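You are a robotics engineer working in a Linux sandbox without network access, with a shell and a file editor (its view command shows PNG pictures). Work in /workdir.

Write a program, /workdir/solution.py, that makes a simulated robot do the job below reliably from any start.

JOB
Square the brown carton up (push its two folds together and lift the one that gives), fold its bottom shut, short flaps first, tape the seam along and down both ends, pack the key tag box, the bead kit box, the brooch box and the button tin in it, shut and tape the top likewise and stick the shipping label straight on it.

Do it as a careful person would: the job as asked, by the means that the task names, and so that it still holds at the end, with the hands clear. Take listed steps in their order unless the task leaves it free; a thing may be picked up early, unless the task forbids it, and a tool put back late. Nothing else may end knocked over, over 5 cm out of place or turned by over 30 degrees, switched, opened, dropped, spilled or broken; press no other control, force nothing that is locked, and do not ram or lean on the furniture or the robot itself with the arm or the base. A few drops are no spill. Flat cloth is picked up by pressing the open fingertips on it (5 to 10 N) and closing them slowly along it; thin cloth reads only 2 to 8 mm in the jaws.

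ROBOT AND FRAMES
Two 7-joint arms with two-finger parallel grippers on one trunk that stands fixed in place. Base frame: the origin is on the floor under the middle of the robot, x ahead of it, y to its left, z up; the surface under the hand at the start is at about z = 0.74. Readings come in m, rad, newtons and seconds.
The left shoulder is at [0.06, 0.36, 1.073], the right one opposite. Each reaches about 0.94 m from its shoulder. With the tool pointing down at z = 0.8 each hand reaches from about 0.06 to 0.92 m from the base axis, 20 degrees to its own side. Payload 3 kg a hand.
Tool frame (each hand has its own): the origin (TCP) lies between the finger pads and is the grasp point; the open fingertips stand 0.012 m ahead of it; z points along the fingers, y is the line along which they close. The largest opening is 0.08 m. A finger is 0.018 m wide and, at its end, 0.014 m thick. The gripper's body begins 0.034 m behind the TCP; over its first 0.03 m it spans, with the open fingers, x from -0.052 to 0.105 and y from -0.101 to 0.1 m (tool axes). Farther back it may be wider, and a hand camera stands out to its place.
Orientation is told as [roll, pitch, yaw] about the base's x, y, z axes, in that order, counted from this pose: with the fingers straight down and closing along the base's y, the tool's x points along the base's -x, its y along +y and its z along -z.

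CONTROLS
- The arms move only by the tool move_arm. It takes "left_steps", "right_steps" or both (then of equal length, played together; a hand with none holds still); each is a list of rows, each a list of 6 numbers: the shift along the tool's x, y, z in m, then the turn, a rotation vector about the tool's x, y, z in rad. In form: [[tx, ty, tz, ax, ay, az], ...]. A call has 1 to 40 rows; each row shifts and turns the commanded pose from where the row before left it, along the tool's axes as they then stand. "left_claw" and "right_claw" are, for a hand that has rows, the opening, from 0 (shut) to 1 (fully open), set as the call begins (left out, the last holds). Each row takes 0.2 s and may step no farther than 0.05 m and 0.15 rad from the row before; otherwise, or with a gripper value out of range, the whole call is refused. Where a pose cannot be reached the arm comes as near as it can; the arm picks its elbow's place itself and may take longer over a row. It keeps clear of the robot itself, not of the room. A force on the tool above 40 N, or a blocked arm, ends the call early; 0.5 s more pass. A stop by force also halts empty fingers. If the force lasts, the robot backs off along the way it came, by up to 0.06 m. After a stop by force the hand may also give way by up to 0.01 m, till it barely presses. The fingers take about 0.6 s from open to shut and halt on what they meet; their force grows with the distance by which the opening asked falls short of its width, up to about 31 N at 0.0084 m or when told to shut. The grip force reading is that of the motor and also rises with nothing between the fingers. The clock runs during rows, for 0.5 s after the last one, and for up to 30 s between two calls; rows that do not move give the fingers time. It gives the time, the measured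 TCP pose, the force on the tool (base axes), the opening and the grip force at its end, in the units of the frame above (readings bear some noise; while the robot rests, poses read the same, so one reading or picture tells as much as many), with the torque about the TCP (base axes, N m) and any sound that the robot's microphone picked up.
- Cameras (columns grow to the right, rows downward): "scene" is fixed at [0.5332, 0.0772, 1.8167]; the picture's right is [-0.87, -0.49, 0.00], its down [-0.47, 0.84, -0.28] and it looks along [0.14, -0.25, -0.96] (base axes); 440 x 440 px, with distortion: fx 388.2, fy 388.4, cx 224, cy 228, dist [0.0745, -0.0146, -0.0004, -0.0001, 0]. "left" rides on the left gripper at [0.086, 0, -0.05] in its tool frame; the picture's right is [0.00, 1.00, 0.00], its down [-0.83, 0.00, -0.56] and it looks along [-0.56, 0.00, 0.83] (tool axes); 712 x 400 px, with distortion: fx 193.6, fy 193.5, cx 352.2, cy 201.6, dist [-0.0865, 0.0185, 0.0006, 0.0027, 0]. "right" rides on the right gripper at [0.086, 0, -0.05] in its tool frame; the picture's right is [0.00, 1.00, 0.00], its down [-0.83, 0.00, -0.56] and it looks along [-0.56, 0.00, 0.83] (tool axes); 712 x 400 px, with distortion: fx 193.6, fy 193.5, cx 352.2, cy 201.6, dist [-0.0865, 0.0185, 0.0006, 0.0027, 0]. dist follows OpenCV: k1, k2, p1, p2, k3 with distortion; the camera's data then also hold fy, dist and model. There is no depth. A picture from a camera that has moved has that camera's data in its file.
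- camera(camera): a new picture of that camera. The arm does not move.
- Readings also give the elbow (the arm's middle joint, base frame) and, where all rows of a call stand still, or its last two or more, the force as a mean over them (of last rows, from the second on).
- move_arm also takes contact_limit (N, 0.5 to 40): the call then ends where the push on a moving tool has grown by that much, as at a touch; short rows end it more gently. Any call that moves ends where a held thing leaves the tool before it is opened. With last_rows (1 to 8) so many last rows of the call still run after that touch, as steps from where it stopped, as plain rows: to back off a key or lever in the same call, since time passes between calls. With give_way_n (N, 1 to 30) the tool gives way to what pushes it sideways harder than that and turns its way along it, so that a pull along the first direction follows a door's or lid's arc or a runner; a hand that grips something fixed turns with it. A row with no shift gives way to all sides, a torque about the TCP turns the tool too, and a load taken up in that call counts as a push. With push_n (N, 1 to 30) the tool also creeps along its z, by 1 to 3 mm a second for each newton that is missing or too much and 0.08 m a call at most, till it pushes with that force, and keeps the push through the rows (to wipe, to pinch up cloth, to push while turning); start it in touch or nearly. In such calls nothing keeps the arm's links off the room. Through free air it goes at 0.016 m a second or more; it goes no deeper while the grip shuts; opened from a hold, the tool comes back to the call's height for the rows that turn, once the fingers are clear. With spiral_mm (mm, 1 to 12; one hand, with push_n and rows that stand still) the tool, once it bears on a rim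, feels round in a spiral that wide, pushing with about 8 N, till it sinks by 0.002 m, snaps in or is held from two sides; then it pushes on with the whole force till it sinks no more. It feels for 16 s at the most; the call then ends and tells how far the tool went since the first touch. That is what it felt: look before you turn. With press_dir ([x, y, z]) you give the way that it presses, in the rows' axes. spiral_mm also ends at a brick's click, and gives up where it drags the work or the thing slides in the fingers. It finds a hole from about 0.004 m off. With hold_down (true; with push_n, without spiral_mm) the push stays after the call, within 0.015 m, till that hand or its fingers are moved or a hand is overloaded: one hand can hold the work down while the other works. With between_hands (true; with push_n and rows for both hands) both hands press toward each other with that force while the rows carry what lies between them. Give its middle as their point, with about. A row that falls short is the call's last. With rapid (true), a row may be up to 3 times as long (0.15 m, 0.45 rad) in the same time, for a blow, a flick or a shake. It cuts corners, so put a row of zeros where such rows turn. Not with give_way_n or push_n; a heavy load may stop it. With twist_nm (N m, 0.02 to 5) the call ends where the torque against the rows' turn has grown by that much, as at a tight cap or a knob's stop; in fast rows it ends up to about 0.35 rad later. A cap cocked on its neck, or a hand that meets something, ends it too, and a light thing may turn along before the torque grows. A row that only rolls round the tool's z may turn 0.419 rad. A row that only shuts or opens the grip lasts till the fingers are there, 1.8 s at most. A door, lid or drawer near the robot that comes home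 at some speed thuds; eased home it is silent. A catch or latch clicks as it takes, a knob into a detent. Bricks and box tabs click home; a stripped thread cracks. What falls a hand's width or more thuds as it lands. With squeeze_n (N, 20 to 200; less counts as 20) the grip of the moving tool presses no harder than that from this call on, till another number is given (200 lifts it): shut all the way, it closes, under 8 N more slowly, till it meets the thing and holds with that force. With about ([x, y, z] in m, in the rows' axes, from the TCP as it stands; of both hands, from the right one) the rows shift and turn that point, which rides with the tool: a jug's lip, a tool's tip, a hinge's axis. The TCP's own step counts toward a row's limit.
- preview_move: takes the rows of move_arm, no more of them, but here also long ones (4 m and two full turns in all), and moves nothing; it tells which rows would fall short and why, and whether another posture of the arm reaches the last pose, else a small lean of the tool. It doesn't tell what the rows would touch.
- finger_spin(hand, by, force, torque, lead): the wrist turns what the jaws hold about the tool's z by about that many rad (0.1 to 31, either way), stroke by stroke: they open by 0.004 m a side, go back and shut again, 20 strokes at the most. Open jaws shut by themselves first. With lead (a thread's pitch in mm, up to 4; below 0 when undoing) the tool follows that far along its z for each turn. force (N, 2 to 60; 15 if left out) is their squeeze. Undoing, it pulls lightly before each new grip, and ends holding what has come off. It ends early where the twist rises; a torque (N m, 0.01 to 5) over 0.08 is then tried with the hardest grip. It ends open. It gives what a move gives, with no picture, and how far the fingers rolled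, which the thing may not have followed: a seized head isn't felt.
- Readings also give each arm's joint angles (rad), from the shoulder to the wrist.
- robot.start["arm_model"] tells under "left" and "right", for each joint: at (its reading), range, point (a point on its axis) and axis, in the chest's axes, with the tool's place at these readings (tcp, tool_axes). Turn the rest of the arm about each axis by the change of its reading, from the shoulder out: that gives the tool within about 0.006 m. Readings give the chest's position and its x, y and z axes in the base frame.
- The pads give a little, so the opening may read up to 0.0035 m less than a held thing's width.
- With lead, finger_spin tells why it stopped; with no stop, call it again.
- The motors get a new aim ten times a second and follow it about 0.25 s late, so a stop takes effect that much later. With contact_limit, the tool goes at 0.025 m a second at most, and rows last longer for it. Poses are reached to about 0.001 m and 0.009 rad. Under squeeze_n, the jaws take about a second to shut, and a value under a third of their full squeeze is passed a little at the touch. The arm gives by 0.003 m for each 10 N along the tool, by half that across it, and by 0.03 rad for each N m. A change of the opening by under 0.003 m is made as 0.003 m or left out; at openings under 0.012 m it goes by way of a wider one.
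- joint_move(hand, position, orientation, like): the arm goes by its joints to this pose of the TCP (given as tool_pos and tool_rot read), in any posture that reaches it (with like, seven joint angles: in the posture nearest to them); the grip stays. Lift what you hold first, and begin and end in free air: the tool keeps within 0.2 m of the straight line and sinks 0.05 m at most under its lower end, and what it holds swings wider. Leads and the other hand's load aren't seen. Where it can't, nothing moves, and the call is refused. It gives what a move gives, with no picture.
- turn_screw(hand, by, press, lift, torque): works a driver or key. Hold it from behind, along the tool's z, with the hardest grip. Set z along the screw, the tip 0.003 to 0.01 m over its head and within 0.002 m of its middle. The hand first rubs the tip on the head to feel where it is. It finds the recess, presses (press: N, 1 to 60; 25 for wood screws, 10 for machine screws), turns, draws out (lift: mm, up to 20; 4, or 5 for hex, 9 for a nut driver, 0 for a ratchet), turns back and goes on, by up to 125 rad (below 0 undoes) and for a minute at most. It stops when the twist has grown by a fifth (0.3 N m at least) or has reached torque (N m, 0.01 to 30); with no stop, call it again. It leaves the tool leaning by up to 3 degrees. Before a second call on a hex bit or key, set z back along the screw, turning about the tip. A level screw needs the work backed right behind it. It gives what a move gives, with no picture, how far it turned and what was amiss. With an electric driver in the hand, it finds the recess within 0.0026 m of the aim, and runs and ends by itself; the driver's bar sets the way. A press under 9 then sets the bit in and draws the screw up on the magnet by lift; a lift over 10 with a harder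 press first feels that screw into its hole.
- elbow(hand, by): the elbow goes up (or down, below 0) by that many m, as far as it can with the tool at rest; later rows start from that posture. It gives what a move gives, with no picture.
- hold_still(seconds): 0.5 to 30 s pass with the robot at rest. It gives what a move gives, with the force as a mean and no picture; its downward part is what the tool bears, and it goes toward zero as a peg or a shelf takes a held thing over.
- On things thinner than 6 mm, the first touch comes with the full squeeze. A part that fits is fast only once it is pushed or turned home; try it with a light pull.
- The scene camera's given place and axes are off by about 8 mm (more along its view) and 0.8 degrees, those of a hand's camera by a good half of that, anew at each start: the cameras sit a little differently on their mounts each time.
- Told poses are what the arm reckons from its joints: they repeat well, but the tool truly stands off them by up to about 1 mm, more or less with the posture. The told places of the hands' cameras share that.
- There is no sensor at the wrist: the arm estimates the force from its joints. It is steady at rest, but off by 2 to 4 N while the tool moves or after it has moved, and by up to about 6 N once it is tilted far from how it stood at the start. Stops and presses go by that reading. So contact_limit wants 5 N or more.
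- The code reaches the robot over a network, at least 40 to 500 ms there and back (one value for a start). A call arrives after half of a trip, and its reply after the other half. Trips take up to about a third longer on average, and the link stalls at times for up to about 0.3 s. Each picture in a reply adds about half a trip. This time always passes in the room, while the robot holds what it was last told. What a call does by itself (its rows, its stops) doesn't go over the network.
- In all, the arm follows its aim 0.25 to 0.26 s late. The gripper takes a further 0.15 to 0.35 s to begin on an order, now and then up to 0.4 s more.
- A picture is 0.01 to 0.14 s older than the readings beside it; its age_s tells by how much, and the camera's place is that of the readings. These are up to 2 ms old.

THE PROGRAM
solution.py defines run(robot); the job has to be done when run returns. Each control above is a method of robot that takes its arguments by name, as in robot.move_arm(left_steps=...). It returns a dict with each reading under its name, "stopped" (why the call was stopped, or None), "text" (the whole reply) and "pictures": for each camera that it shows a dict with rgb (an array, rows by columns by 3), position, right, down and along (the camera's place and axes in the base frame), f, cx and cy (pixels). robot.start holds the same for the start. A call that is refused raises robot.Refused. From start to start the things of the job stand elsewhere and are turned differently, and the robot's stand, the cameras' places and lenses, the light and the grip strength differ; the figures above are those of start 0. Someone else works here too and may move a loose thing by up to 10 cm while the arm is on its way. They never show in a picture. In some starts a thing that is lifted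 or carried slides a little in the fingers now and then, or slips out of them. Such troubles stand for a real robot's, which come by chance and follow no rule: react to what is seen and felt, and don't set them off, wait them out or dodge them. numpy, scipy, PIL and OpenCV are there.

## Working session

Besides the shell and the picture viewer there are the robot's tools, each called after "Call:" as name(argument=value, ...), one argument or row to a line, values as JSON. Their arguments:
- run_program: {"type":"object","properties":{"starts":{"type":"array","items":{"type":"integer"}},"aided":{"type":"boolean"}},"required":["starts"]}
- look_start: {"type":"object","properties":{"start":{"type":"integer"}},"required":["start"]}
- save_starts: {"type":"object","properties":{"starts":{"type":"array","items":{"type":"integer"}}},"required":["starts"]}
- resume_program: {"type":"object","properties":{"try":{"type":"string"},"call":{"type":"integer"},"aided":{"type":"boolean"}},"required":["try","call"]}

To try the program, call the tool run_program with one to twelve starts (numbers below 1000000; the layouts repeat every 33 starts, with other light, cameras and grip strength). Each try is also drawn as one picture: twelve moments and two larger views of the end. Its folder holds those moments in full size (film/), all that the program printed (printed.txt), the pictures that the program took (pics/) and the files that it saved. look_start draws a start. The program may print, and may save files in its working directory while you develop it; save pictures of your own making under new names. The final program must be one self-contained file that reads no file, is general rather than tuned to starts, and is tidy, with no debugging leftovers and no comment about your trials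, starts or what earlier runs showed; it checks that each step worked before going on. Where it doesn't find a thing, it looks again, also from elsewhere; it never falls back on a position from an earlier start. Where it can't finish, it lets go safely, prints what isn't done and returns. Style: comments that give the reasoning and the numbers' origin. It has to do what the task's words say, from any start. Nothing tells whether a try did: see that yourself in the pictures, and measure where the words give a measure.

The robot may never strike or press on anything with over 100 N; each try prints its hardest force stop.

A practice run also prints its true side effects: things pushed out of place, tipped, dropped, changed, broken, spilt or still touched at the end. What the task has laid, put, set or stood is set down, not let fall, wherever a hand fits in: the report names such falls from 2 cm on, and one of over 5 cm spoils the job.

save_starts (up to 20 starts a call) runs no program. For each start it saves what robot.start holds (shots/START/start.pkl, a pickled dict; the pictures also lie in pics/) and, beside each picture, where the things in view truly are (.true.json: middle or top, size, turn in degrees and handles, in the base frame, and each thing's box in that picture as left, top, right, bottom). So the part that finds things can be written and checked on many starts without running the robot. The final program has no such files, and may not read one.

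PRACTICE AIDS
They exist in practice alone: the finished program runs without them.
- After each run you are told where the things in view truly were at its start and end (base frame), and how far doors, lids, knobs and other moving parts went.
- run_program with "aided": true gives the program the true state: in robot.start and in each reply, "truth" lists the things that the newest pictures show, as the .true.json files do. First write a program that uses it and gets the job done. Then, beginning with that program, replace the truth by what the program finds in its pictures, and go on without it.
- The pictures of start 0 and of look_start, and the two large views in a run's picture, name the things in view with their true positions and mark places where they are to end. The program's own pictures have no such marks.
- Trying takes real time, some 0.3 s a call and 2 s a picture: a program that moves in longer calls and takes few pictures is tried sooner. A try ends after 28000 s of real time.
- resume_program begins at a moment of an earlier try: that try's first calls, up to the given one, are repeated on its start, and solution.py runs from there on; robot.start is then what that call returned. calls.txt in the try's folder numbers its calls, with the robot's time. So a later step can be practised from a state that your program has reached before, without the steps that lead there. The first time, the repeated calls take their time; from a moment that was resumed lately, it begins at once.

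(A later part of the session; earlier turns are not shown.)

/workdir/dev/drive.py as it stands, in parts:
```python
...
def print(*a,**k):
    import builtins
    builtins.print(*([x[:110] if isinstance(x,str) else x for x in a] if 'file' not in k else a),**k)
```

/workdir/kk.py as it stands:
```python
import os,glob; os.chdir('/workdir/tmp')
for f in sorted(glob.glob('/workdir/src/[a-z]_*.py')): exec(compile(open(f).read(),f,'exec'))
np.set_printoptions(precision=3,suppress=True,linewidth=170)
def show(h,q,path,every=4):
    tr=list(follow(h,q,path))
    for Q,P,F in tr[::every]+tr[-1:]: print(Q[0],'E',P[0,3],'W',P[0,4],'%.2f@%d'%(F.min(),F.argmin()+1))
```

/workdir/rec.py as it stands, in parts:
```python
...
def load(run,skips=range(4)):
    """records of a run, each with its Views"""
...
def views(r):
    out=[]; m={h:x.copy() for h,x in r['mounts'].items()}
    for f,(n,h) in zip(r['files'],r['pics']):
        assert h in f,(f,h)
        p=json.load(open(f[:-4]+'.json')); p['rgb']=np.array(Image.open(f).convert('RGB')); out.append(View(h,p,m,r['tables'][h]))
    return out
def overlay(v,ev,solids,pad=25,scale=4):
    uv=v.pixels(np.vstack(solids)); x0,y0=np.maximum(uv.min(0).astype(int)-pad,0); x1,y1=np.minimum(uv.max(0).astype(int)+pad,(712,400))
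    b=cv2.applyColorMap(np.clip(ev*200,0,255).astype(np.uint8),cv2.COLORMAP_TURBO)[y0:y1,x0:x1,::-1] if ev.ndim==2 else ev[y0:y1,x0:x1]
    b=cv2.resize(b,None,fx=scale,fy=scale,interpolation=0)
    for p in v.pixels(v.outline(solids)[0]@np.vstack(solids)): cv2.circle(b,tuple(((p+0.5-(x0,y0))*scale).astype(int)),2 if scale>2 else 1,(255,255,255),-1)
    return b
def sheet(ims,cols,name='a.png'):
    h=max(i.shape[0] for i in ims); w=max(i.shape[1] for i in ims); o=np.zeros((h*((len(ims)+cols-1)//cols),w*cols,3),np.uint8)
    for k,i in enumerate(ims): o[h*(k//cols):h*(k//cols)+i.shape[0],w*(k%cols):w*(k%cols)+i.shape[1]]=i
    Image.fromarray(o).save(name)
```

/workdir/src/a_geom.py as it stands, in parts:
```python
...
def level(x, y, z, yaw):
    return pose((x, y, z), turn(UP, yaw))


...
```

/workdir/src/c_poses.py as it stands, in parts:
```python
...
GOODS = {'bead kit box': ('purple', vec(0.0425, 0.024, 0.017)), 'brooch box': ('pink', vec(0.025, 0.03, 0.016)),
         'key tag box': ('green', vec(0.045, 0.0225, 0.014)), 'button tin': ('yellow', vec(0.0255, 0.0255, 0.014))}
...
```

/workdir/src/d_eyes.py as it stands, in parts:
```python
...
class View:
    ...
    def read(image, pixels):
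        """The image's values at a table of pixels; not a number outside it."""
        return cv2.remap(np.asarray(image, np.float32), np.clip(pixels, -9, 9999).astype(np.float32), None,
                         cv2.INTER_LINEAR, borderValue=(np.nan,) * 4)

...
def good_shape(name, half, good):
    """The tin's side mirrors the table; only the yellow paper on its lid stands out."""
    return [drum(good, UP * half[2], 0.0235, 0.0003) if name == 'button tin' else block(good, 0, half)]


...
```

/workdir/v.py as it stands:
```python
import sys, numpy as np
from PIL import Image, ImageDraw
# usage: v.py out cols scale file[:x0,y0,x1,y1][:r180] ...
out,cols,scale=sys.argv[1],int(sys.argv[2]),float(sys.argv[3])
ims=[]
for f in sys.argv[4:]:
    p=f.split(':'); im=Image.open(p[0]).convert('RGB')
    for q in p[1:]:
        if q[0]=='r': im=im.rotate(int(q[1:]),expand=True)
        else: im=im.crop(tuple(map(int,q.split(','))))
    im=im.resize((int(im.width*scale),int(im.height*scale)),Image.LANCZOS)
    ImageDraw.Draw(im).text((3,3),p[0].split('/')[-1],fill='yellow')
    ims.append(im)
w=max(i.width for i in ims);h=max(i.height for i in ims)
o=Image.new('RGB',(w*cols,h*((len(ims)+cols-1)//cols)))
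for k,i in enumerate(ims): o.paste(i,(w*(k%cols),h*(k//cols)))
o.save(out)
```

```bash
cd /workdir; S='s/ q\[[^]]*\]//g'; for s in 31 32 13; do echo == $s; grep -B4 -A3 "passed its" runs/130_start$s/log.txt | sed "$S" | cut -c1-250 | head -12; done
```

```text
== 31
#96 t187  L [0.562 0.097 0.756] F[1.6 -0.8 1.5] w0.0400 R [0.569 -0.318 0.756] F[-0.5 -3.2 -0.4] w0.0398 
#97 t189  L [0.562 0.097 0.754] F[0.9 0.1 5.3] w0.0400 R [0.569 -0.319 0.752] F[-0.3 -3.5 2.8] w0.0398 
#98 t191  L [0.563 0.082 0.753] F[1.1 11.7 6.7] w0.0400 R [0.569 -0.305 0.752] F[-0.2 -14.5 0.5] w0.0398 
#99 t193  L [0.562 0.08 0.791] F[-0.2 12.3 -1.2] w0.0400 R [0.569 -0.305 0.752] F[-1 -15.6 0.3] w0.0398 
#100 t196  L [0.564 0.078 0.791] F[0.7 -0.9 -0.6] w0.0400 R [0.569 -0.305 0.752] F[-0.2 -2.3 -1] w0.0398 >> stopped in row 9 (left hand): the force on the tool passed its limit at 40 N (the readings are from after the stop); the commanded pose is now
FAILED squaring the carton up Trouble('stopped in row 9 (left hand): the force on the tool passed its limit at 40 N (the readings are from after the s arrive:308 < move:291 < square_up:1539 < watched:2157
  TRUTH#101  bbf=0 btf=0 bw=178 lbf=0 ltf=0 lw=2 rbf=0 rtf=0 rw=2 carton [0.563, -0.036, 0.742] yaw -89.0 tilt 0
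#102 t197  L [0.564 0.079 0.791] F[0.5 -0.8 -0.9] w0.0540 
#103 t199  L [0.564 0.078 0.88] F[1.7 0.2 -1.8] w0.0540 
== 32
#719 t1671  L [0.671 0.113 0.953] F[0.3 1.1 -0.5] w0.0800 
  SEE#720 label at [0.767 0.141 15.189] e -0.7 2.4 0.2 s0.95
#721 t1673  L [0.672 0.115 0.873] F[0.1 0.9 -0.1] w0.0499 
#722 t1677  L [0.722 0.128 0.833] F[-1.3 1.3 -1.4] w0.0499 
#723 t1678  L [0.724 0.129 0.837] F[-0.8 1.6 0.9] w0.0003 >> stopped in row 1 (left hand): the force on the tool passed its limit at 40 N (the readings are from after the stop); the commanded pose is now the measured one
#724 t1684  L [0.74 0.134 0.962] F[-1.5 1.8 -1.4] w0.0003 
  CHECK#725 on_feeder False 0.38
#726 t1689  L [0.551 -0.153 0.936] F[1.3 0.6 -0.8] w0.0003 
== 13
#871 t2154  L [0.66 0.04 0.953] F[0.1 1.3 -0.1] w0.0794 
  SEE#872 label at [0.761 0.041 -0.068] e 0.9 1.0 -0.1 s0.92
#873 t2156  L [0.663 0.041 0.872] F[0.9 2 1.7] w0.0509 
#874 t2160  L [0.715 0.041 0.833] F[-1.1 0.7 -0.3] w0.0509 
#875 t2162  L [0.717 0.042 0.836] F[2.1 1.3 6.5] w0.0004 >> stopped in row 1 (left hand): the force on the tool passed its limit at 40 N (the readings are from after the stop); the commanded pose is now the measured one
#876 t2167  L [0.732 0.04 0.958] F[0.7 1.1 -2.1] w0.0004 
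  CHECK#877 on_feeder False 0.40
#878 t2173  L [0.55 -0.177 0.934] F[0.2 2 0.6] w0.0004 
```

```bash
cd /workdir; for R in runs/129_* runs/130_*; do echo -n "${R#runs/}: "; sed -n '/^STEP 2/,/^STEP 3/p' $R/log.txt | sed 's/ q\[[^]]*\]//g' | python3 -c "
import sys,re
o=[];on=0
for l in sys.stdin:
    m=re.match(r'#\d+ t\d+\s+L \[(.*?)\] F\[(.*?)\] w(\S+) R \[(.*?)\] F\[(.*?)\]',l)
    if m and float(m.group(3))<0.05:
        o.append('%.0f/%.0f%s'%(float(m.group(2).split()[1]),float(m.group(5).split()[1]),'*' if 'stopped' in l else ''))
print(' '.join(o[2:]))"; done; sed -n '/^STEP 2/,/^STEP 3/p' runs/130_start31/log.txt | sed 's/ q\[[^]]*\]//g' | tail -24 | cut -c1-160
```

```text
129_start14: 16/-13 16/-13 33/-32 12/-9 8/-6 2/-2
129_start15: 9/-9 12/-12 27/-27 12/-7 6/-4 4/-1
129_start16: 14/-14 15/-15 32/-32 12/-11 3/-4 2/-4
129_start17: 15/-14 15/-14 35/-31 15/-10 9/-5 6/-0
129_start5: 13/-12 13/-13 30/-31 13/-10 4/-4 5/-1
129_start8: 14/-12 14/-12 32/-31 14/-10 6/-3 17/-8
130_start13: 14/-15 15/-15 31/-34 11/-10 8/-7 0/-0
130_start20: 13/-16 14/-16 30/-34 13/-12 4/-6 1/-1
130_start21: 
130_start23: 14/-14 15/-14 32/-31 14/-10 4/-1*
130_start25: 14/-13 13/-14 29/-29 12/-11 3/-4 5/-2
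130_start26: 13/-11 13/-12 29/-27 13/-10 4/-5 3/-2
130_start28: 
130_start29: 17/-15 16/-15 32/-35 12/-11 10/-5 21/-12
130_start30: 
130_start31: 12/-14 12/-16 -1/-2* -2/-1 -1/-2 10/-12 12/-13 29/-32 11/-12 6/-7 1/-4
130_start32: 14/-13 14/-13 31/-31 12/-10 8/-6 3/-2
130_start4: 15/-15 16/-15 35/-34 14/-10 5/-5 2/-4
#106 t205  L [0.559 0.097 1.1] F[2.1 -0.5 -0.7] w0.0540 
#107 t207  R [0.564 -0.318 1.1] F[1.7 0.9 0.6] w0.0537 
#108 t209  L [0.558 0.096 0.853] F[-0.5 -2.1 -1.7] w0.0800 R [0.565 -0.318 0.852] F[-0.9 -0.8 -1.9] w0.0798 
  SEE#110 flat at [0.565 -0.112 -88.474] e 0.9 -1.4 0.5 s0.62
#111 t213  L [0.56 0.096 0.756] F[-0.3 -1.8 2.2] w0.0400 R [0.571 -0.32 0.756] F[-0.9 -0.6 -0.7] w0.0398 
#112 t214  L [0.56 0.096 0.753] F[0.4 -0.9 3.7] w0.0400 R [0.571 -0.32 0.752] F[-2 -1.6 0.6] w0.0398 
#113 t217  L [0.561 0.081 0.753] F[0.8 10.4 4.8] w0.0400 R [0.571 -0.306 0.752] F[-0.7 -12.5 4] w0.0400 
#114 t219  L [0.561 0.08 0.79] F[0.5 11.9 0.4] w0.0400 R [0.571 -0.306 0.752] F[-0.1 -12.8 3.1] w0.0400 
#115 t223  L [0.562 0.078 0.79] F[-1.7 29.3 3.4] w0.0403 R [0.571 -0.306 0.752] F[-3 -32 6] w0.0400 
#116 t226  L [0.561 0.076 0.754] F[-1.6 10.6 8.5] w0.0400 R [0.57 -0.3 0.808] F[-0.1 -11.5 -0.9] w0.0398 
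#117 t231  L [0.561 0.033 0.766] F[2.7 6.5 -2] w0.0400 R [0.569 -0.255 0.895] F[1.7 -6.8 5] w0.0400 
#118 t235  L [0.56 0.054 0.765] F[0.9 0.9 -2.9] w0.0400 R [0.568 -0.187 0.898] F[2.8 -4.2 8.5] w0.0398 
#119 t236  R [0.568 -0.186 0.897] F[1.6 -2.9 12.6] w0.0400 
#120 t239  L [0.557 0.184 0.917] F[1 -3.7 -1.2] w0.0400 
#121 t241  R [0.566 -0.135 0.864] F[0.2 -1.3 3.2] w0.0398 
#122 t243  R [0.566 -0.123 0.856] F[-1.5 -8.2 12.7] w0.0400 
#123 t248  R [0.569 -0.244 0.899] F[0.1 -1.3 4.5] w0.0398 
#124 t250  R [0.57 -0.274 0.957] F[-0.3 -0.8 0.5] w0.0398 
#125 t251  R [0.57 -0.274 1.099] F[0.3 -2.2 -1.2] w0.0398 
#126 t254 joint_move R [0.46 -0.263 1.133] F[-1.3 -1.2 -1.2] w0.0398 
#127 t257  L [0.46 0.039 1.134] F[2.4 -1.7 -1.7] w0.0400 
#128 t259  L [0.46 0.038 1.133] F[1.6 -0.7 -0.6] w0.0800 R [0.46 -0.262 1.133] F[-1.6 -1.5 -0.3] w0.0798 
  SEE#130 tube at [0.563 -0.125 -88.342] skew 7 flaps [2 1 1 -5] e -1.4 -1.2 0.1 s0.84 true z0.818 [nan nan 0 0] walls [82 98 82]
STEP 3 standing it bottom up call 130 t259 site [0.56 -0.11]
```

```bash
cd /workdir; sed -n '/^STEP 2/,/^STEP 3/p' runs/121_start8/log.txt | sed 's/ q\[[^]]*\]//g' | grep -v joint_move | sed -n '6,16p' | cut -c1-220;  for r in 122 123; do echo $r; sed 's/ q\[[^]]*\]//g' runs/${r}_start8/log.txt | grep -E "L .* R |FAIL|TRUTH" | head -24 | cut -c1-170; done
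```

```text
#65 t120  L [0.542 0.067 0.756] F[0.9 0.3 -1] w0.0397 R [0.562 -0.346 0.756] F[0.7 0.6 2.1] w0.0397 
#66 t122  L [0.542 0.067 0.753] F[1.2 0.5 -0.6] w0.0397 R [0.561 -0.347 0.752] F[-1.6 -3.6 3.3] w0.0396 
#67 t125  L [0.544 0.054 0.752] F[-0.5 12.9 1.9] w0.0395 R [0.561 -0.333 0.752] F[1.1 -11.4 2.4] w0.0396 
#68 t127  L [0.544 0.052 0.792] F[-1.1 14.7 1.2] w0.0397 R [0.561 -0.333 0.752] F[0.1 -12.8 1.7] w0.0396 
#69 t130  L [0.544 0.052 0.791] F[-1.7 23.6 2.2] w0.0398 R [0.561 -0.333 0.752] F[-0.9 -21.4 3] w0.0396 
#70 t134  L [0.543 0.052 0.753] F[-2.2 17.6 3.4] w0.0397 R [0.561 -0.331 0.808] F[0.9 -17.4 3] w0.0397 
#71 t137  L [0.546 0.047 0.753] F[0.3 -0.1 -0.4] w0.0397 R [0.561 -0.32 0.864] F[1.8 1 0.9] w0.0397 >> stopped in row 12 (left hand): the force on the tool passed its limit at 42 N (the readings are from after the stop);
FAILED squaring the carton up Trouble('stopped in row 12 (left hand): the force on the tool passed its limit at 42 N (the readings are from after the  arrive:307 < move:290 < square_up:1450 < watched:2055
  TRUTH#72  bw=174 fbf=0 ftf=0 lbf=0 ltf=0 lw=6 rbf=-0 rtf=-0 rw=6 carton [0.546, -0.075, 0.742] yaw -87.0 tilt 0
#73 t138  L [0.546 0.046 0.753] F[0.3 -0.4 -0.5] w0.0537 
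#74 t140  L [0.546 0.046 0.842] F[1.1 -0.5 0.6] w0.0537 
122
#63 t128  L [0.543 0.052 0.792] F[0.4 13.3 0.2] w0.0397 R [0.561 -0.334 0.752] F[1.9 -11.5 0.9] w0.0396 
#65 t132  L [0.544 0.051 0.791] F[-0.6 20.7 1.9] w0.0397 R [0.561 -0.333 0.752] F[1.2 -22.1 3.3] w0.0396 
#67 t135  L [0.544 0.051 0.791] F[-0.5 20.7 1.8] w0.0397 R [0.561 -0.333 0.752] F[1.2 -22.2 2.9] w0.0396 
#69 t138  L [0.544 0.051 0.791] F[-0.4 20.8 1.8] w0.0397 R [0.561 -0.333 0.752] F[1.1 -22.1 3.1] w0.0396 
#71 t142  L [0.544 0.051 0.791] F[-0.5 20.7 1.9] w0.0397 R [0.561 -0.333 0.752] F[1.2 -22.2 3] w0.0396 
#73 t145  L [0.544 0.051 0.791] F[-1.2 23.3 2.7] w0.0398 R [0.561 -0.333 0.752] F[0 -24.5 3.4] w0.0396 
#75 t148  L [0.544 0.051 0.791] F[-0.9 25.1 2.8] w0.0398 R [0.561 -0.333 0.752] F[-1 -26.2 3.8] w0.0396 
#77 t151  L [0.544 0.051 0.791] F[-1.2 27.8 2.9] w0.0397 R [0.561 -0.333 0.752] F[-0.6 -29 3.9] w0.0396 
#79 t154  L [0.544 0.051 0.791] F[-1.2 30.2 3.3] w0.0398 R [0.561 -0.333 0.752] F[0.6 -31.6 3.8] w0.0396 
123
#63 t135  L [0.544 0.052 0.791] F[-1.6 23.8 2.1] w0.0398 R [0.561 -0.334 0.752] F[-0.8 -21.3 2.8] w0.0396 
#65 t138  L [0.544 0.052 0.791] F[-1.6 23.7 2.1] w0.0398 R [0.561 -0.334 0.752] F[-0.6 -21.5 3] w0.0396 
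#67 t140  L [0.544 0.051 0.791] F[-1.6 23.7 3.1] w0.0398 R [0.561 -0.333 0.752] F[0.7 -23.9 3.3] w0.0396 
#69 t142  L [0.544 0.051 0.791] F[-1.3 26.1 3.7] w0.0397 R [0.561 -0.333 0.752] F[1.4 -27.1 3.3] w0.0396 
#71 t144  L [0.544 0.051 0.791] F[-2.4 28.8 3.9] w0.0399 R [0.561 -0.333 0.752] F[-0.1 -29.2 3.7] w0.0396 
#73 t146  L [0.544 0.051 0.791] F[-1.9 30.2 4.2] w0.0398 R [0.561 -0.333 0.752] F[0.9 -31.7 3.7] w0.0396 
```

```bash
cd /workdir/tmp; cat > t2.py <<'E'
exec(open('/workdir/rec.py').read())
R=load('130_start21'); ims=[]
rs=[r for r in R if r['name']=='find_good' and r['args'][0][0]=='key tag box'][1:5]
for r in rs:
    t=r['truth']['key tag box']; G=level(*t['centre'],t['yaw'])
    for v,f in zip(views(r),r['files']):
        im=np.array(Image.open(f).convert('RGB')); S=good_shape('k',GOODS['key tag box'][1],G)
        sc=2 if r is rs[0] or r is rs[2] else 4
        ims+=[overlay(v,im,S,scale=sc),overlay(v,np.linalg.norm(v.tint,axis=2)/0.24,S,scale=sc)]
sheet(ims,4)
E
python3 t2.py
```

```text
(no output)
```

View /workdir/tmp/a.png

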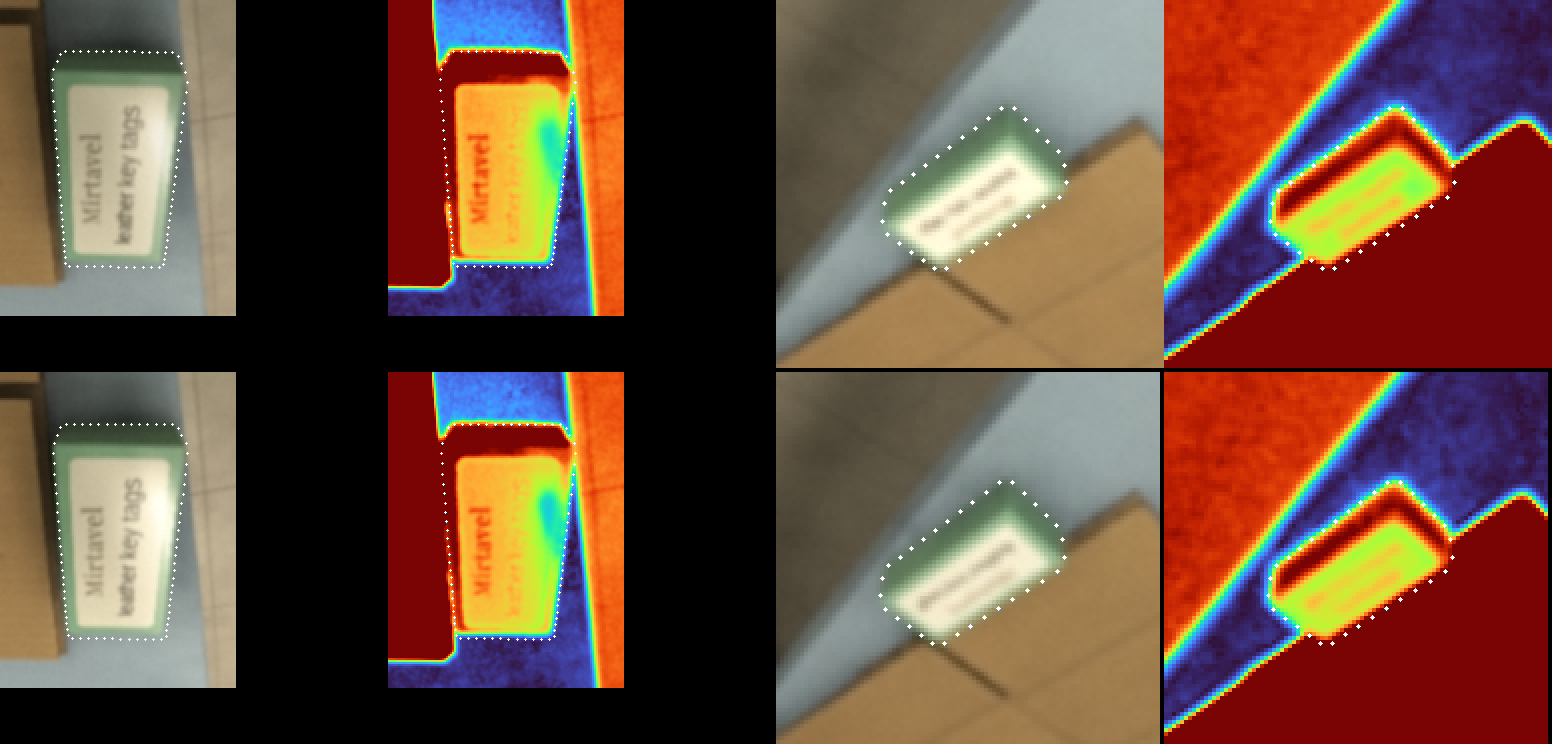

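```bash
cd /workdir; S='s/ q\[[^]]*\]//g'; echo == 30; sed -n '/^STEP 1/,$p' runs/130_start30/log.txt | sed "$S" | sed -n '28,66p' | grep -v joint_move | cut -c1-190; echo == 28;  grep -E "SEE|FAIL" runs/130_start28/log.txt | tail -n +7 | cut -c1-150; echo == 31; sed -n '/^STEP 10/,$p' runs/130_start31/log.txt | sed "$S" | sed -n '/SEE.*label/,$p' | head -28 | cut -c1-200
```

```text
== 30
#46 t91  L [0.672 0.096 0.846] F[0.5 -1.1 -1.5] w0.0799 
  SEE#47 good brooch box at [0.671 0.097 -72.138] e -0.9 2.1 -0.1 s1.00
#48 t92  L [0.671 0.097 0.802] F[1 -0.3 -1.7] w0.0762 
#49 t94  L [0.671 0.097 0.772] F[1 -0.8 -0.5] w0.0762 
#50 t97  L [0.671 0.097 0.772] F[1.1 -1.2 -0.6] w0.0000 
FAILED making room Slipped('the brooch box is not in the hand') take_hold:1413 < pick:1406 < put_aside:1447 < make_room:1313 < watched:2157
  TRUTH#51  fbf=0 ftf=0 lbf=0 ltf=0 lw=2 carton [0.741, -0.207, 0.742] yaw -92.0 tilt 0
#52 t98  L [0.671 0.097 0.772] F[1 -1.4 -0.6] w0.0139 
#53 t101  L [0.665 0.095 0.862] F[-0.3 -0.3 -2.3] w0.0139 
#54 t106  L [0.55 0.053 1.1] F[0.1 -0.2 -2] w0.0139 
#55 t108  L [0.55 0.052 1.015] F[-1.3 -2.4 0.1] w0.0799 
#57 t110  L [0.566 0.171 1.1] F[-0.5 -2.1 -0.2] w0.0799 
#58 t112  L [0.566 0.171 1.016] F[-0.3 -0.9 -0.7] w0.0799 
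#60 t114  L [0.671 0.227 1.1] F[-0.7 -0.6 -0.5] w0.0799 
#61 t116  L [0.671 0.227 1.016] F[-0.9 -1.3 -1] w0.0799 
  SEE#62 fallen brooch box [0.71 0.029 0.758] x [0.3 -0.95 0.02] z [-0.03 0.01 1] s0.72 true ([0.711, 0.028, 0.756], -163.0, 0)
#63 t124  L [0.684 0.046 1.1] F[-1.9 -0.2 -0.9] w0.0799 
#64 t126  L [0.711 0.029 0.841] F[-0.5 -0.3 -1.4] w0.0799 
  SEE#65 good brooch box at [0.709 0.028 -72.623] e -1.7 0.3 0.4 s1.00
#66 t128  L [0.71 0.028 0.813] F[-0.8 1 1.1] w0.0762 >> stopped in row 3 (left hand): the force on the tool passed its limit at 40 N (the readings are from after the stop); the commanded pos
FAILED making room Trouble('stopped in row 3 (left hand): the force on the tool passed its limit at 40 N (the readings are from after the s arrive:308 < move:291 < pick:1404 < put_aside:1447
  TRUTH#67  bbf=0 bw=178 fbf=0 ftf=0 lbf=0 ltf=0 lw=2 carton [0.741, -0.207, 0.742] yaw -92.0 tilt 0
#68 t129  L [0.71 0.028 0.812] F[-0.3 0.8 -0.5] w0.0799 
#69 t132  L [0.699 0.025 0.9] F[-0.8 1.2 -2.8] w0.0799 
#70 t137  L [0.588 -0.016 1.1] F[0.4 -0.2 -1.3] w0.0799 
#71 t138  L [0.588 -0.016 1.015] F[0.1 0.2 -0.9] w0.0799 
#73 t141  L [0.603 0.103 1.1] F[-1.6 -0.3 -2.6] w0.0799 
#74 t142  L [0.603 0.103 1.015] F[0.6 -1.1 -0.6] w0.0799 
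#76 t145  L [0.692 0.162 1.101] F[-0.7 0.5 -1.6] w0.0799 
#77 t146  L [0.71 0.159 1.015] F[-1.2 0.3 -2] w0.0799 
  SEE#78 fallen brooch box [0.709 0.029 0.757] x [0.32 -0.94 -0.12] z [0.01 -0.12 0.99] s0.80 true ([0.711, 0.028, 0.756], -163.0, 0)
#79 t157  L [0.682 0.048 1.099] F[-1.7 -2.5 -2.9] w0.0799 
#80 t159  L [0.71 0.029 0.84] F[-1.2 -0.1 -1] w0.0799 
  SEE#81 good brooch box at [0.71 0.029 -72.739] e -1.3 0.7 0.3 s1.00
#82 t161  L [0.711 0.029 0.811] F[-10.7 8.3 24.8] w0.0768 
#83 t162  L [0.713 0.028 0.81] F[-1.1 0.2 2.5] w0.0762 >> stopped in row 3 (left hand): the force on the tool passed its limit at 50 N (the readings are from after the stop); the commanded p
FAILED making room Trouble('stopped in row 3 (left hand): the force on the tool passed its limit at 50 N (the readings are from after the s arrive:308 < move:291 < pick:1405 < put_aside:1447
  TRUTH#84  bbf=0 bw=178 fbf=0 ftf=0 lbf=0 ltf=0 lw=2 carton [0.741, -0.207, 0.742] yaw -92.0 tilt 0
#85 t164  L [0.713 0.029 0.81] F[-0.3 0 -1.9] w0.0799 
== 28
  SEE#19 label at [0.854 0.087 -28.938] e -1.4 2.2 0.1 s0.74
  SEE#25 good button tin at [0.787 -0.057 -89.426] e -1.7 1.4 0.0 s1.00
FAILED making room Trouble('the button tin is out of reach') plan:1398 < approach:1192 < pick:1402 < put_aside:1447 < make_room:1313
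  SEE#38 fallen button tin [0.806 -0.058 0.753] x [0.81 -0.58 -0.1] z [0.08 -0.06 0.99] s0.97 true ([0.807, -0.06, 0.754], -152.0, 0)
  SEE#41 good brooch box at [0.728 0.143 -34.627] e -1.8 1.6 0.4 s1.00
  SEE#52 good key tag box at [0.608 -0.011 -41.542] e -1.0 1.3 0.5 s1.00
FAILED making room Trouble('the button tin is out of reach') plan:1398 < approach:1192 < pick:1402 < put_aside:1447 < make_room:1313
  SEE#73 fallen button tin [0.806 -0.058 0.753] x [1 0.02 -0.08] z [0.08 -0.06 0.99] s0.96 true ([0.807, -0.06, 0.754], -152.0, 0)
FAILED making room Trouble('the button tin is out of reach') plan:1398 < approach:1192 < pick:1402 < put_aside:1447 < make_room:1313
== 31
  SEE#754 label at [0.773 0.031 -27.127] e 1.4 -1.2 0.9 s0.94
#755 t1611  L [0.684 0.073 0.872] F[1.7 -1.1 0.9] w0.0500 
#756 t1614  L [0.731 0.05 0.833] F[1.1 -1.9 0.3] w0.0500 
#757 t1616  L [0.733 0.048 0.84] F[5.5 -3.9 13.3] w0.0010 
#758 t1621  L [0.748 0.042 0.962] F[3.3 -0.9 -0.9] w0.0003 
  CHECK#759 on_feeder False 0.36
#760 t1626  L [0.549 -0.16 0.936] F[1.4 0.3 -0.4] w0.0003 
#761 t1629  L [0.527 -0.142 0.879] F[3.2 2.2 11.1] w0.0003 
#762 t1633  R [0.649 -0.265 1.1] F[-0.1 -1.7 -1.4] w0.0800 
#763 t1634  R [0.683 -0.262 0.92] F[0.6 -1.3 -0.5] w0.0400 
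#764 t1638  R [0.589 -0.188 0.865] F[-0.2 -3.3 -0.9] w0.0400 
#765 t1639  R [0.588 -0.188 0.865] F[0 -3.5 -0.9] w0.0400 
#766 t1640  R [0.589 -0.188 0.863] F[0 -2.1 -0.2] w0.0400 
#767 t1641  R [0.589 -0.188 0.86] F[-0.1 -1.1 -0.5] w0.0400 
#768 t1642  R [0.589 -0.188 0.859] F[-1.3 -1.6 4.1] w0.0400 
#769 t1644  R [0.589 -0.188 0.859] F[-2.4 -2 6.7] w0.0400 
#770 t1645  L [0.524 -0.143 0.879] F[1.4 -0.3 0.1] w0.0123 
#771 t1647  L [0.5 -0.121 0.875] F[2.1 -2.5 0.3] w0.0123 
#772 t1650  L [0.437 -0.07 0.954] F[2 -2 -0.4] w0.0123 
#773 t1651  L [0.437 -0.071 1.099] F[2 -1.3 0.3] w0.0123 
#774 t1656 joint_move L [0.394 0.29 1.16] F[2.2 -1.8 -1.4] w0.0123 
#775 t1658  L [0.394 0.29 1.16] F[2 -1.8 -1.8] w0.0800 
#776 t1667  R [0.534 -0.144 0.859] F[-2.1 -6.1 8.2] w0.0403 
#777 t1670  R [0.52 -0.134 0.872] F[0.1 -1.1 -3] w0.0400 
#778 t1674  R [0.581 -0.324 1.107] F[-0.3 -0.9 -0.5] w0.0400 
#779 t1675  R [0.582 -0.324 1.107] F[0 -1.3 -0.9] w0.0800 
  SEE#781 box at [0.578 -0.14 -38.249] skew -2 flaps [86 90 89 86] e 0.9 -0.0 -1.4 s0.54 true z0.792 [90 90 90 90] walls [90 90 90]
  CHECK#781 find_stuck_label NONE s0.00
```

```bash
cd /workdir; ls runs/130_start31/pics/*.png | tail -12; ls runs/130_start31/film; ls runs/130_start32/pics/*.png | tail -5; for R in runs/129_* runs/130_*; do echo -n "${R#runs/}: "; sed -n '/^STEP 10/,$p' $R/log.txt | sed 's/ q\[[^]]*\]//g' | grep -B3 -A2 on_feeder | grep -v CHECK | sed 's/^#[0-9]* t[0-9]* *L \[[^]]*\]//; s/>>.*/*/' | tr '\n' ' '; echo; done
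```

```text
runs/130_start31/pics/843_left.png
runs/130_start31/pics/846_scene.png
runs/130_start31/pics/851_left.png
runs/130_start31/pics/852_right.png
runs/130_start31/pics/858_right.png
runs/130_start31/pics/859_left.png
runs/130_start31/pics/862_scene.png
runs/130_start31/pics/867_left.png
runs/130_start31/pics/868_right.png
runs/130_start31/pics/874_right.png
runs/130_start31/pics/875_left.png
runs/130_start31/pics/878_scene.png
00_0s.png
01_58s.png
02_108s.png
03_179s.png
04_282s.png
05_444s.png
06_695s.png
07_866s.png
08_1065s.png
09_1313s.png
10_1614s.png
11_1727s.png
runs/130_start32/pics/778_right.png
runs/130_start32/pics/783_left.png
runs/130_start32/pics/789_left.png
runs/130_start32/pics/814_right.png
runs/130_start32/pics/815_left.png
129_start14:  F[0.7 3.5 -0.5] w0.0500   F[1.1 4.5 8] w0.0003   F[1.8 2.2 -1.1] w0.0003   F[-0.1 2.9 0.7] w0.0003   F[2 2.3 -0.1] w0.0003  
129_start15:  F[-0.6 -1.1 -1.8] w0.0499   F[1.9 -0.7 7.4] w0.0004   F[-0.4 -1.2 -2] w0.0003   F[-0.5 1.1 -0.9] w0.0003   F[0.5 0.6 -0.5] w0.0003  
129_start16:  F[2.4 0 2.1] w0.0495   F[5.1 3.2 7.2] w0.0004   F[2.5 0.6 1.3] w0.0004   F[2.8 -1.6 0.4] w0.0004   F[2.4 -0.8 2.5] w0.0004  
129_start17:  F[-0.6 -2.2 -1.4] w0.0490   F[2.4 -0.5 3.7] w0.0003   F[-0.3 0.3 -2.5] w0.0003   F[0 -1.7 2.8] w0.0003   F[-1.2 0.7 1.1] w0.0003  
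129_start5:  F[1.4 1.1 0.4] w0.0488   F[2 1.1 6.6] w0.0002   F[3.6 2.5 -0.7] w0.0002   F[1.9 0.8 1.9] w0.0002   F[3.7 0.4 2.1] w0.0002  
129_start8:  F[3.1 -0.5 2.2] w0.0498   F[5 1 8.7] w0.0004   F[4 -0.3 0.9] w0.0004   F[-1.1 0.1 1.5] w0.0004   F[-0.2 0.8 0.3] w0.0004  
130_start13:  F[-1.1 0.7 -0.3] w0.0509   F[2.1 1.3 6.5] w0.0004 *  F[0.7 1.1 -2.1] w0.0004   F[0.2 2 0.6] w0.0004   F[2.3 1.1 4.5] w0.0004  
130_start20:  F[-1.2 -3.1 -2.7] w0.0517   F[3.2 -2.9 3.7] w0.0004   F[-0.7 -2.1 -3.8] w0.0004   F[-1.3 -3.8 -5.1] w0.0004   F[-0.6 -3.4 -5.3] w0.0004  
130_start21: 
130_start23: 
130_start25:  F[-1.2 1.4 1.1] w0.0498   F[1.6 1.3 5.8] w0.0004   F[-1.3 0.3 -2.2] w0.0004   F[0.7 0.9 -0.4] w0.0004   F[0.6 -0.6 -1] w0.0004  
130_start26:  F[-2.1 1.5 2.5] w0.0499   F[1.2 1.2 11.7] w0.0003   F[0.6 2.1 2.9] w0.0003   F[-0.6 1.6 0.6] w0.0003   F[0.1 -0.2 4] w0.0003  
130_start28: 
130_start29:  F[0.6 2.9 1.2] w0.0512   F[5.2 0.2 8.6] w0.0003   F[1 0.4 -0.7] w0.0003   F[1.2 3.7 1.2] w0.0003   F[1.1 2.6 1.8] w0.0003  
130_start30: 
130_start31:  F[1.1 -1.9 0.3] w0.0500   F[5.5 -3.9 13.3] w0.0010   F[3.3 -0.9 -0.9] w0.0003   F[1.4 0.3 -0.4] w0.0003   F[3.2 2.2 11.1] w0.0003  
130_start32:  F[-1.3 1.3 -1.4] w0.0499   F[-0.8 1.6 0.9] w0.0003 *  F[-1.5 1.8 -1.4] w0.0003   F[1.3 0.6 -0.8] w0.0003   F[1.4 1.6 0.5] w0.0003  
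130_start4:  F[0.2 2.3 0] w0.0496   F[3.9 0.9 3.7] w0.0003   F[-0.1 2.5 -1.3] w0.0003   F[-0.7 1.7 1.4] w0.0003   F[0.7 0.9 0.3] w0.0003  
```

```bash
cd /workdir; ls runs/130_start31/pics/*.png | tail -18 | head -7;  python3 v.py tmp/a.png 2 1 $(ls runs/130_start31/pics/*left.png | tail -6 | head -2) runs/130_start32/pics/789_left.png runs/130_start31/film/10_1614s.png $(ls runs/129_start8/pics/*left.png | tail -2 | head -1) $(ls runs/130_start26/pics/*left.png | tail -2 | head -1)
```

```text
runs/130_start31/pics/795_left.png
runs/130_start31/pics/808_left.png
runs/130_start31/pics/809_right.png
runs/130_start31/pics/815_left.png
runs/130_start31/pics/821_left.png
runs/130_start31/pics/842_right.png
runs/130_start31/pics/843_left.png
```

```bash
cd /workdir; python3 v.py tmp/a.png 2 1 runs/130_start31/pics/815_left.png runs/130_start31/pics/821_left.png runs/130_start32/pics/789_left.png runs/130_start31/film/10_1614s.png $(ls runs/129_start8/pics/*left.png | tail -2 | head -1) $(ls runs/130_start26/pics/*left.png | tail -2 | head -1)
```

```text
(no output)
```

View /workdir/tmp/a.png

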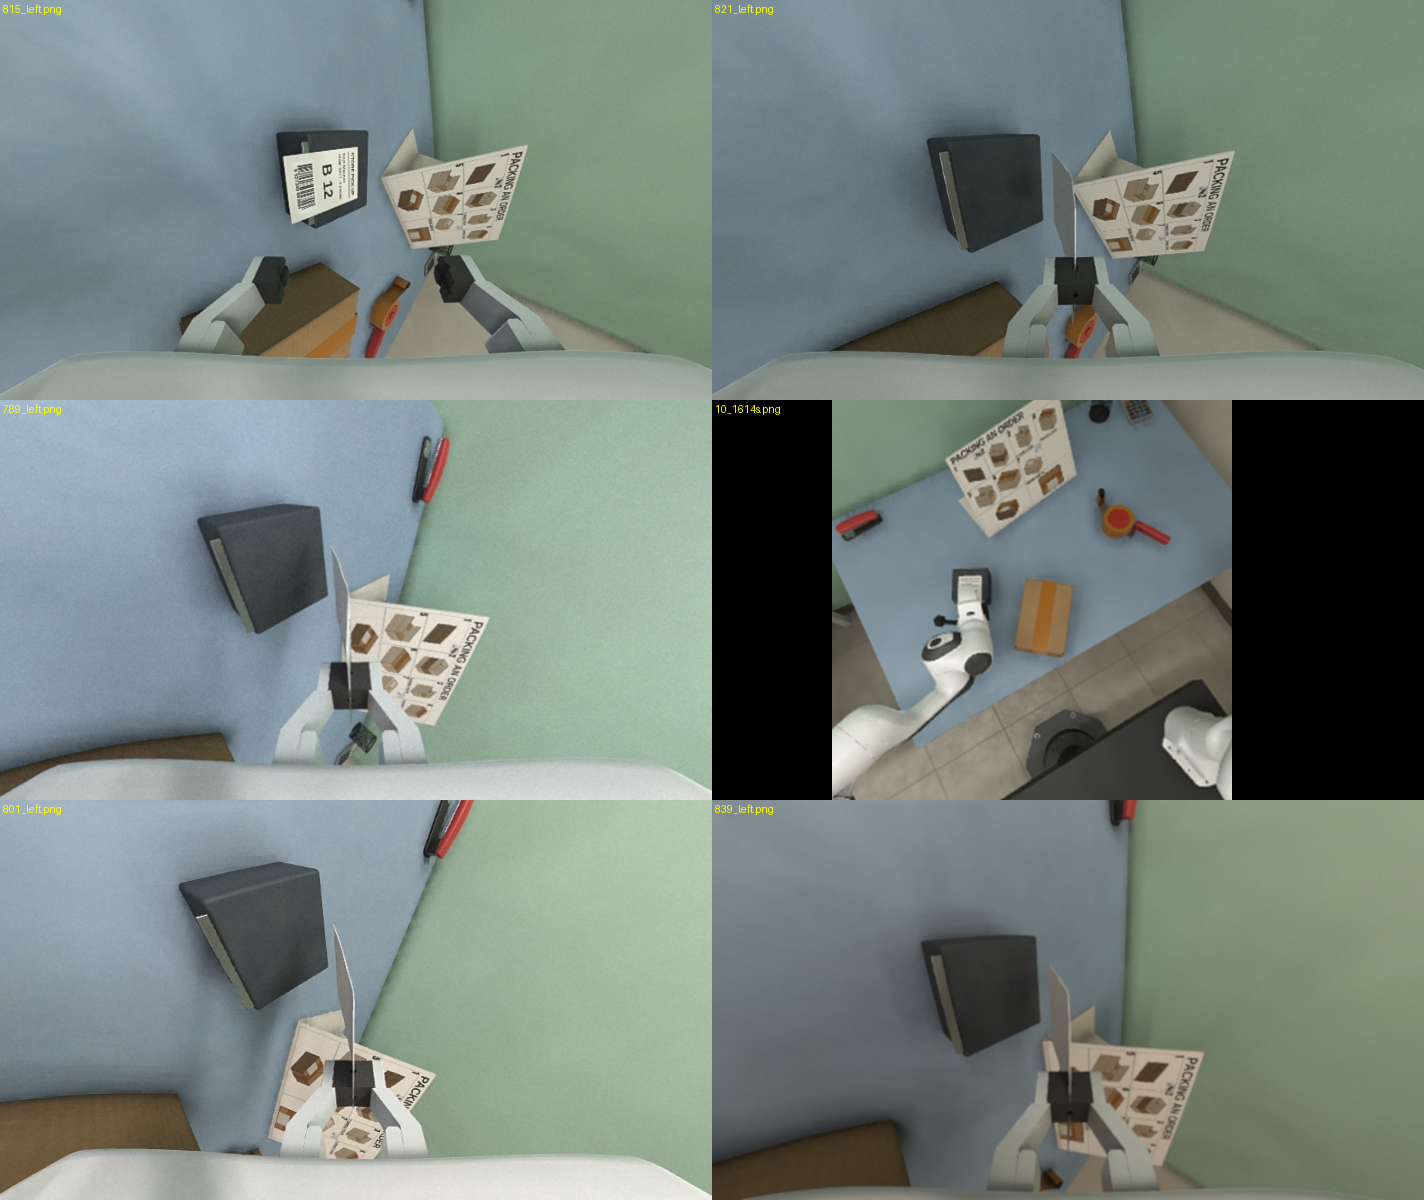

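```bash
cd /workdir; cat dev/hooks.py; for s in 31 32 26; do sed -n '/^STEP 10/,$p' runs/130_start$s/log.txt | sed 's/ q\[[^]]*\]//g' | grep -A14 on_feeder | cut -c1-100; grep "SEE.*box" runs/130_start$s/log.txt | tail -4 | head -2 | cut -c1-140; done
```

```text
import pickle, json, time
LOG=open('log.txt','a')
def fmt(x):
    if isinstance(x,np.ndarray): return '['+' '.join(('%.4f'%v).rstrip('0').rstrip('.') for v in x.ravel())+']'
    if isinstance(x,float): return '%.4g'%x
    return str(x)
def log(*a):
    print(*[fmt(x) for x in a],file=LOG); LOG.flush()
class Proxy:
    """logs each call"""
    def __init__(s,robot,base=0):
        s.r=robot; s.start=robot.start; s.Refused=robot.Refused; s.n=base; s.k=0; s.truth={}; s.fresh=[]; s.note(robot.start); s.quiet=False
    def note(s,r):
        if r.get('truth') is not None:
            s.fresh=[t['name'].replace('brown carton ','') for t in r['truth']]
            for n,t in zip(s.fresh,r['truth']): s.truth[n]=t
    def __getattr__(s,name):
        def f(**kw):
            try: r=getattr(s.r,name)(**kw)
            except s.Refused as e:
                log('  REFUSED',name,str(e)[:200]); s.n+=1; raise
            s.n+=1
            if name=='camera': s.k+=1; s.note(r); return r
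            if name=='preview_move': return r
            hs=[h for h in HANDS if h+'_steps' in kw or kw.get('hand')==h]
            out='#%d t%.0f %s'%(s.n,r['time_s'],'' if name=='move_arm' else name)
            for h in hs:
                out+=' %s %s F%s w%.4f'%(h[0].upper(),fmt(np.round(r[h+'_tool_pos'],3)),fmt(np.round(r[h+'_contact_force'],1)),r[h+'_width'])
                out+=' q'+fmt(np.round(r[h+'_joint angles'],2))
            extra=[l for l in r['text'].split('\n') if l and not l.startswith(('time_s','left','right','chest','stops so far'))]
            log(out,('>> '+' | '.join(extra)[:200]) if extra else '')
            return r
        return f
    def tell(s,c='scene',tag=''):
        s.camera(camera=c); T=s.truth; out=[]
        for n in s.fresh:
            if 'now' in T[n]: out.append('%s=%.0f'%(''.join(w[0] for w in n.split()),T[n]['now']))
        out.sort()
        for n in ('brown carton','red tape gun'):
            if n in s.fresh: out.append('%s %s yaw %s tilt %s'%(n.split()[-1],T[n]['centre'],T[n]['yaw'],T[n]['tilt']))
        log('  TRUTH#%d'%s.n,tag,' '.join(out))
  CHECK#759 on_feeder False 0.36
#760 t1626  L [0.549 -0.16 0.936] F[1.4 0.3 -0.4] w0.0003 
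#761 t1629  L [0.527 -0.142 0.879] F[3.2 2.2 11.1] w0.0003 
#762 t1633  R [0.649 -0.265 1.1] F[-0.1 -1.7 -1.4] w0.0800 
#763 t1634  R [0.683 -0.262 0.92] F[0.6 -1.3 -0.5] w0.0400 
#764 t1638  R [0.589 -0.188 0.865] F[-0.2 -3.3 -0.9] w0.0400 
#765 t1639  R [0.588 -0.188 0.865] F[0 -3.5 -0.9] w0.0400 
#766 t1640  R [0.589 -0.188 0.863] F[0 -2.1 -0.2] w0.0400 
#767 t1641  R [0.589 -0.188 0.86] F[-0.1 -1.1 -0.5] w0.0400 
#768 t1642  R [0.589 -0.188 0.859] F[-1.3 -1.6 4.1] w0.0400 
#769 t1644  R [0.589 -0.188 0.859] F[-2.4 -2 6.7] w0.0400 
#770 t1645  L [0.524 -0.143 0.879] F[1.4 -0.3 0.1] w0.0123 
#771 t1647  L [0.5 -0.121 0.875] F[2.1 -2.5 0.3] w0.0123 
#772 t1650  L [0.437 -0.07 0.954] F[2 -2 -0.4] w0.0123 
#773 t1651  L [0.437 -0.071 1.099] F[2 -1.3 0.3] w0.0123 
  SEE#790 box at [0.578 -0.14 -37.9] skew -1 flaps [87 88 89 85] e 0.6 -0.7 -1.0 s0.69 true z0.792 [90 90 90 90] walls [90 90 90]
  SEE#797 box at [0.579 -0.14 -38.187] skew -2 flaps [86 90 88 83] e 1.4 -0.8 -1.3 s0.61 true z0.792 [90 90 90 90] walls [90 90 90]
  CHECK#725 on_feeder False 0.38
#726 t1689  L [0.551 -0.153 0.936] F[1.3 0.6 -0.8] w0.0003 
#727 t1693  L [0.528 -0.134 0.874] F[1.4 1.6 0.5] w0.0003 
#728 t1694  R [0.395 -0.57 1.16] F[0.8 0.8 1.7] w0.0800 
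#729 t1700 joint_move R [0.65 -0.264 1.1] F[1.4 0.9 -0.6] w0.0800 
#730 t1701  R [0.681 -0.262 0.921] F[1.6 0.5 1.8] w0.0400 
#731 t1705  R [0.589 -0.184 0.865] F[1.7 0.3 0.6] w0.0400 
#732 t1706  R [0.589 -0.185 0.865] F[1.7 0.3 0.6] w0.0400 
#733 t1707  R [0.589 -0.185 0.862] F[1.2 -0.6 1.4] w0.0400 
#734 t1709  R [0.589 -0.185 0.86] F[1.4 -2 2.5] w0.0400 
#735 t1710  R [0.589 -0.185 0.86] F[0.3 -1.5 5.7] w0.0400 
#736 t1712  R [0.589 -0.184 0.86] F[0 -1.3 6.1] w0.0400 
#737 t1713  R [0.589 -0.184 0.86] F[-0.9 -2.8 9.3] w0.0400 
#738 t1714  R [0.589 -0.184 0.86] F[-1 -2.9 9.4] w0.0400 
#739 t1716  R [0.589 -0.185 0.86] F[-0.3 -1.8 6.4] w0.0400 
  SEE#651 box at [0.572 -0.129 -54.623] skew -2 flaps [85 89 94 94] e -0.9 -0.4 -1.1 s0.73 true z0.792 [90 90 90 90] walls [89 91 89]
  SEE#701 box at [0.564 -0.121 -56.189] skew -2 flaps [85 91 90 90] e -0.4 -0.5 -1.6 s0.79 true z0.792 [90 90 90 90] walls [89 91 89]
  CHECK#776 on_feeder False 0.39
#777 t1652  L [0.55 -0.179 0.936] F[-0.6 1.6 0.6] w0.0003 
#778 t1656  L [0.527 -0.16 0.874] F[0.1 -0.2 4] w0.0003 
#779 t1659  R [0.651 -0.285 1.1] F[0.5 1.7 0.9] w0.0800 
#780 t1661  R [0.682 -0.283 0.92] F[0.8 2.8 0.7] w0.0400 
#781 t1664  R [0.59 -0.209 0.865] F[1.4 0.6 -0.5] w0.0400 
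#782 t1665  R [0.589 -0.208 0.865] F[0.8 0.5 -0.4] w0.0400 
#783 t1666  R [0.59 -0.208 0.863] F[1.3 1.2 0.4] w0.0400 
#784 t1667  R [0.59 -0.208 0.86] F[0.8 1.2 0.1] w0.0400 
#785 t1669  R [0.59 -0.208 0.86] F[0.3 1 5.3] w0.0400 
#786 t1670  L [0.526 -0.16 0.873] F[2.1 2.3 3.4] w0.0122 
#787 t1672  L [0.5 -0.139 0.875] F[1.1 0.5 2.5] w0.0122 
#788 t1674  L [0.438 -0.088 0.954] F[0.1 -0.3 2.8] w0.0122 
#789 t1676  L [0.438 -0.088 1.099] F[1.1 0.2 2.5] w0.0122 
#790 t1679 joint_move L [0.394 0.27 1.16] F[2.7 1.8 0.3] w0.0122 
  SEE#706 box at [0.622 -0.111 -53.957] skew -2 flaps [84 89 91 93] e 1.1 -1.6 -2.0 s0.74 true z0.792 [90 90 90 90] walls [90 90 90]
  SEE#751 box at [0.621 -0.111 -53.748] skew -2 flaps [85 89 89 90] e 0.5 -1.6 -1.0 s0.76 true z0.792 [90 90 90 90] walls [90 90 90]
```

```bash
cd /workdir; sed -n '/^STEP 10/,$p' runs/130_start31/log.txt | grep -B7 -A14 on_feeder | grep " L " | cut -c1-130; grep -n "^76[01]\b\|^ *76[01][ :.]" runs/130_start31/calls.txt | cut -c1-300; sed -n '758,763p' runs/130_start31/calls.txt | cut -c1-250
```

```text
#752 t1608  L [0.681 0.074 1.101] F[0.1 -1.1 -0.5] w0.0800 q[-0.86 0.96 1.61 2.01 -1.83 0.92 -0.49] 
#753 t1610  L [0.681 0.073 0.953] F[0.1 -2 0.3] w0.0800 q[-0.75 1.09 1.35 2.04 -2.17 0.87 -0.26] 
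#755 t1611  L [0.684 0.073 0.872] F[1.7 -1.1 0.9] w0.0500 q[-0.67 1.19 1.22 1.99 -2.34 0.86 -0.15] 
#756 t1614  L [0.731 0.05 0.833] F[1.1 -1.9 0.3] w0.0500 q[-0.52 1.31 1.14 1.75 -2.37 0.81 -0.21] 
#757 t1616  L [0.733 0.048 0.84] F[5.5 -3.9 13.3] w0.0010 q[-0.52 1.31 1.15 1.75 -2.39 0.8 -0.19] 
#758 t1621  L [0.748 0.042 0.962] F[3.3 -0.9 -0.9] w0.0003 q[-0.56 1.17 1.3 1.76 -2.1 0.85 -0.39] 
#760 t1626  L [0.549 -0.16 0.936] F[1.4 0.3 -0.4] w0.0003 q[-0.23 1.14 1.32 1.93 -2.17 1.06 -0.13] 
#761 t1629  L [0.527 -0.142 0.879] F[3.2 2.2 11.1] w0.0003 q[-0.22 1.19 1.28 1.93 -2 1.1 -0.25] 
#770 t1645  L [0.524 -0.143 0.879] F[1.4 -0.3 0.1] w0.0123 q[-0.22 1.19 1.29 1.94 -2 1.09 -0.25] 
#771 t1647  L [0.5 -0.121 0.875] F[2.1 -2.5 0.3] w0.0123 q[-0.27 1.14 1.29 2.05 -2 1.1 -0.2] 
#772 t1650  L [0.437 -0.07 0.954] F[2 -2 -0.4] w0.0123 q[-0.53 1 1.55 2.33 -1.85 1.16 -0.17] 
#773 t1651  L [0.437 -0.071 1.099] F[2 -1.3 0.3] w0.0123 q[-0.64 0.97 1.88 2.25 -1.57 1.3 -0.38] 
760:760 1625.5 s move_arm
761:761 1629.4 s move_arm
758 1621.2 s move_arm
759 1621.3 s camera
760 1625.5 s move_arm
761 1629.4 s move_arm
762 1632.9 s move_arm
763 1634.5 s move_arm
```

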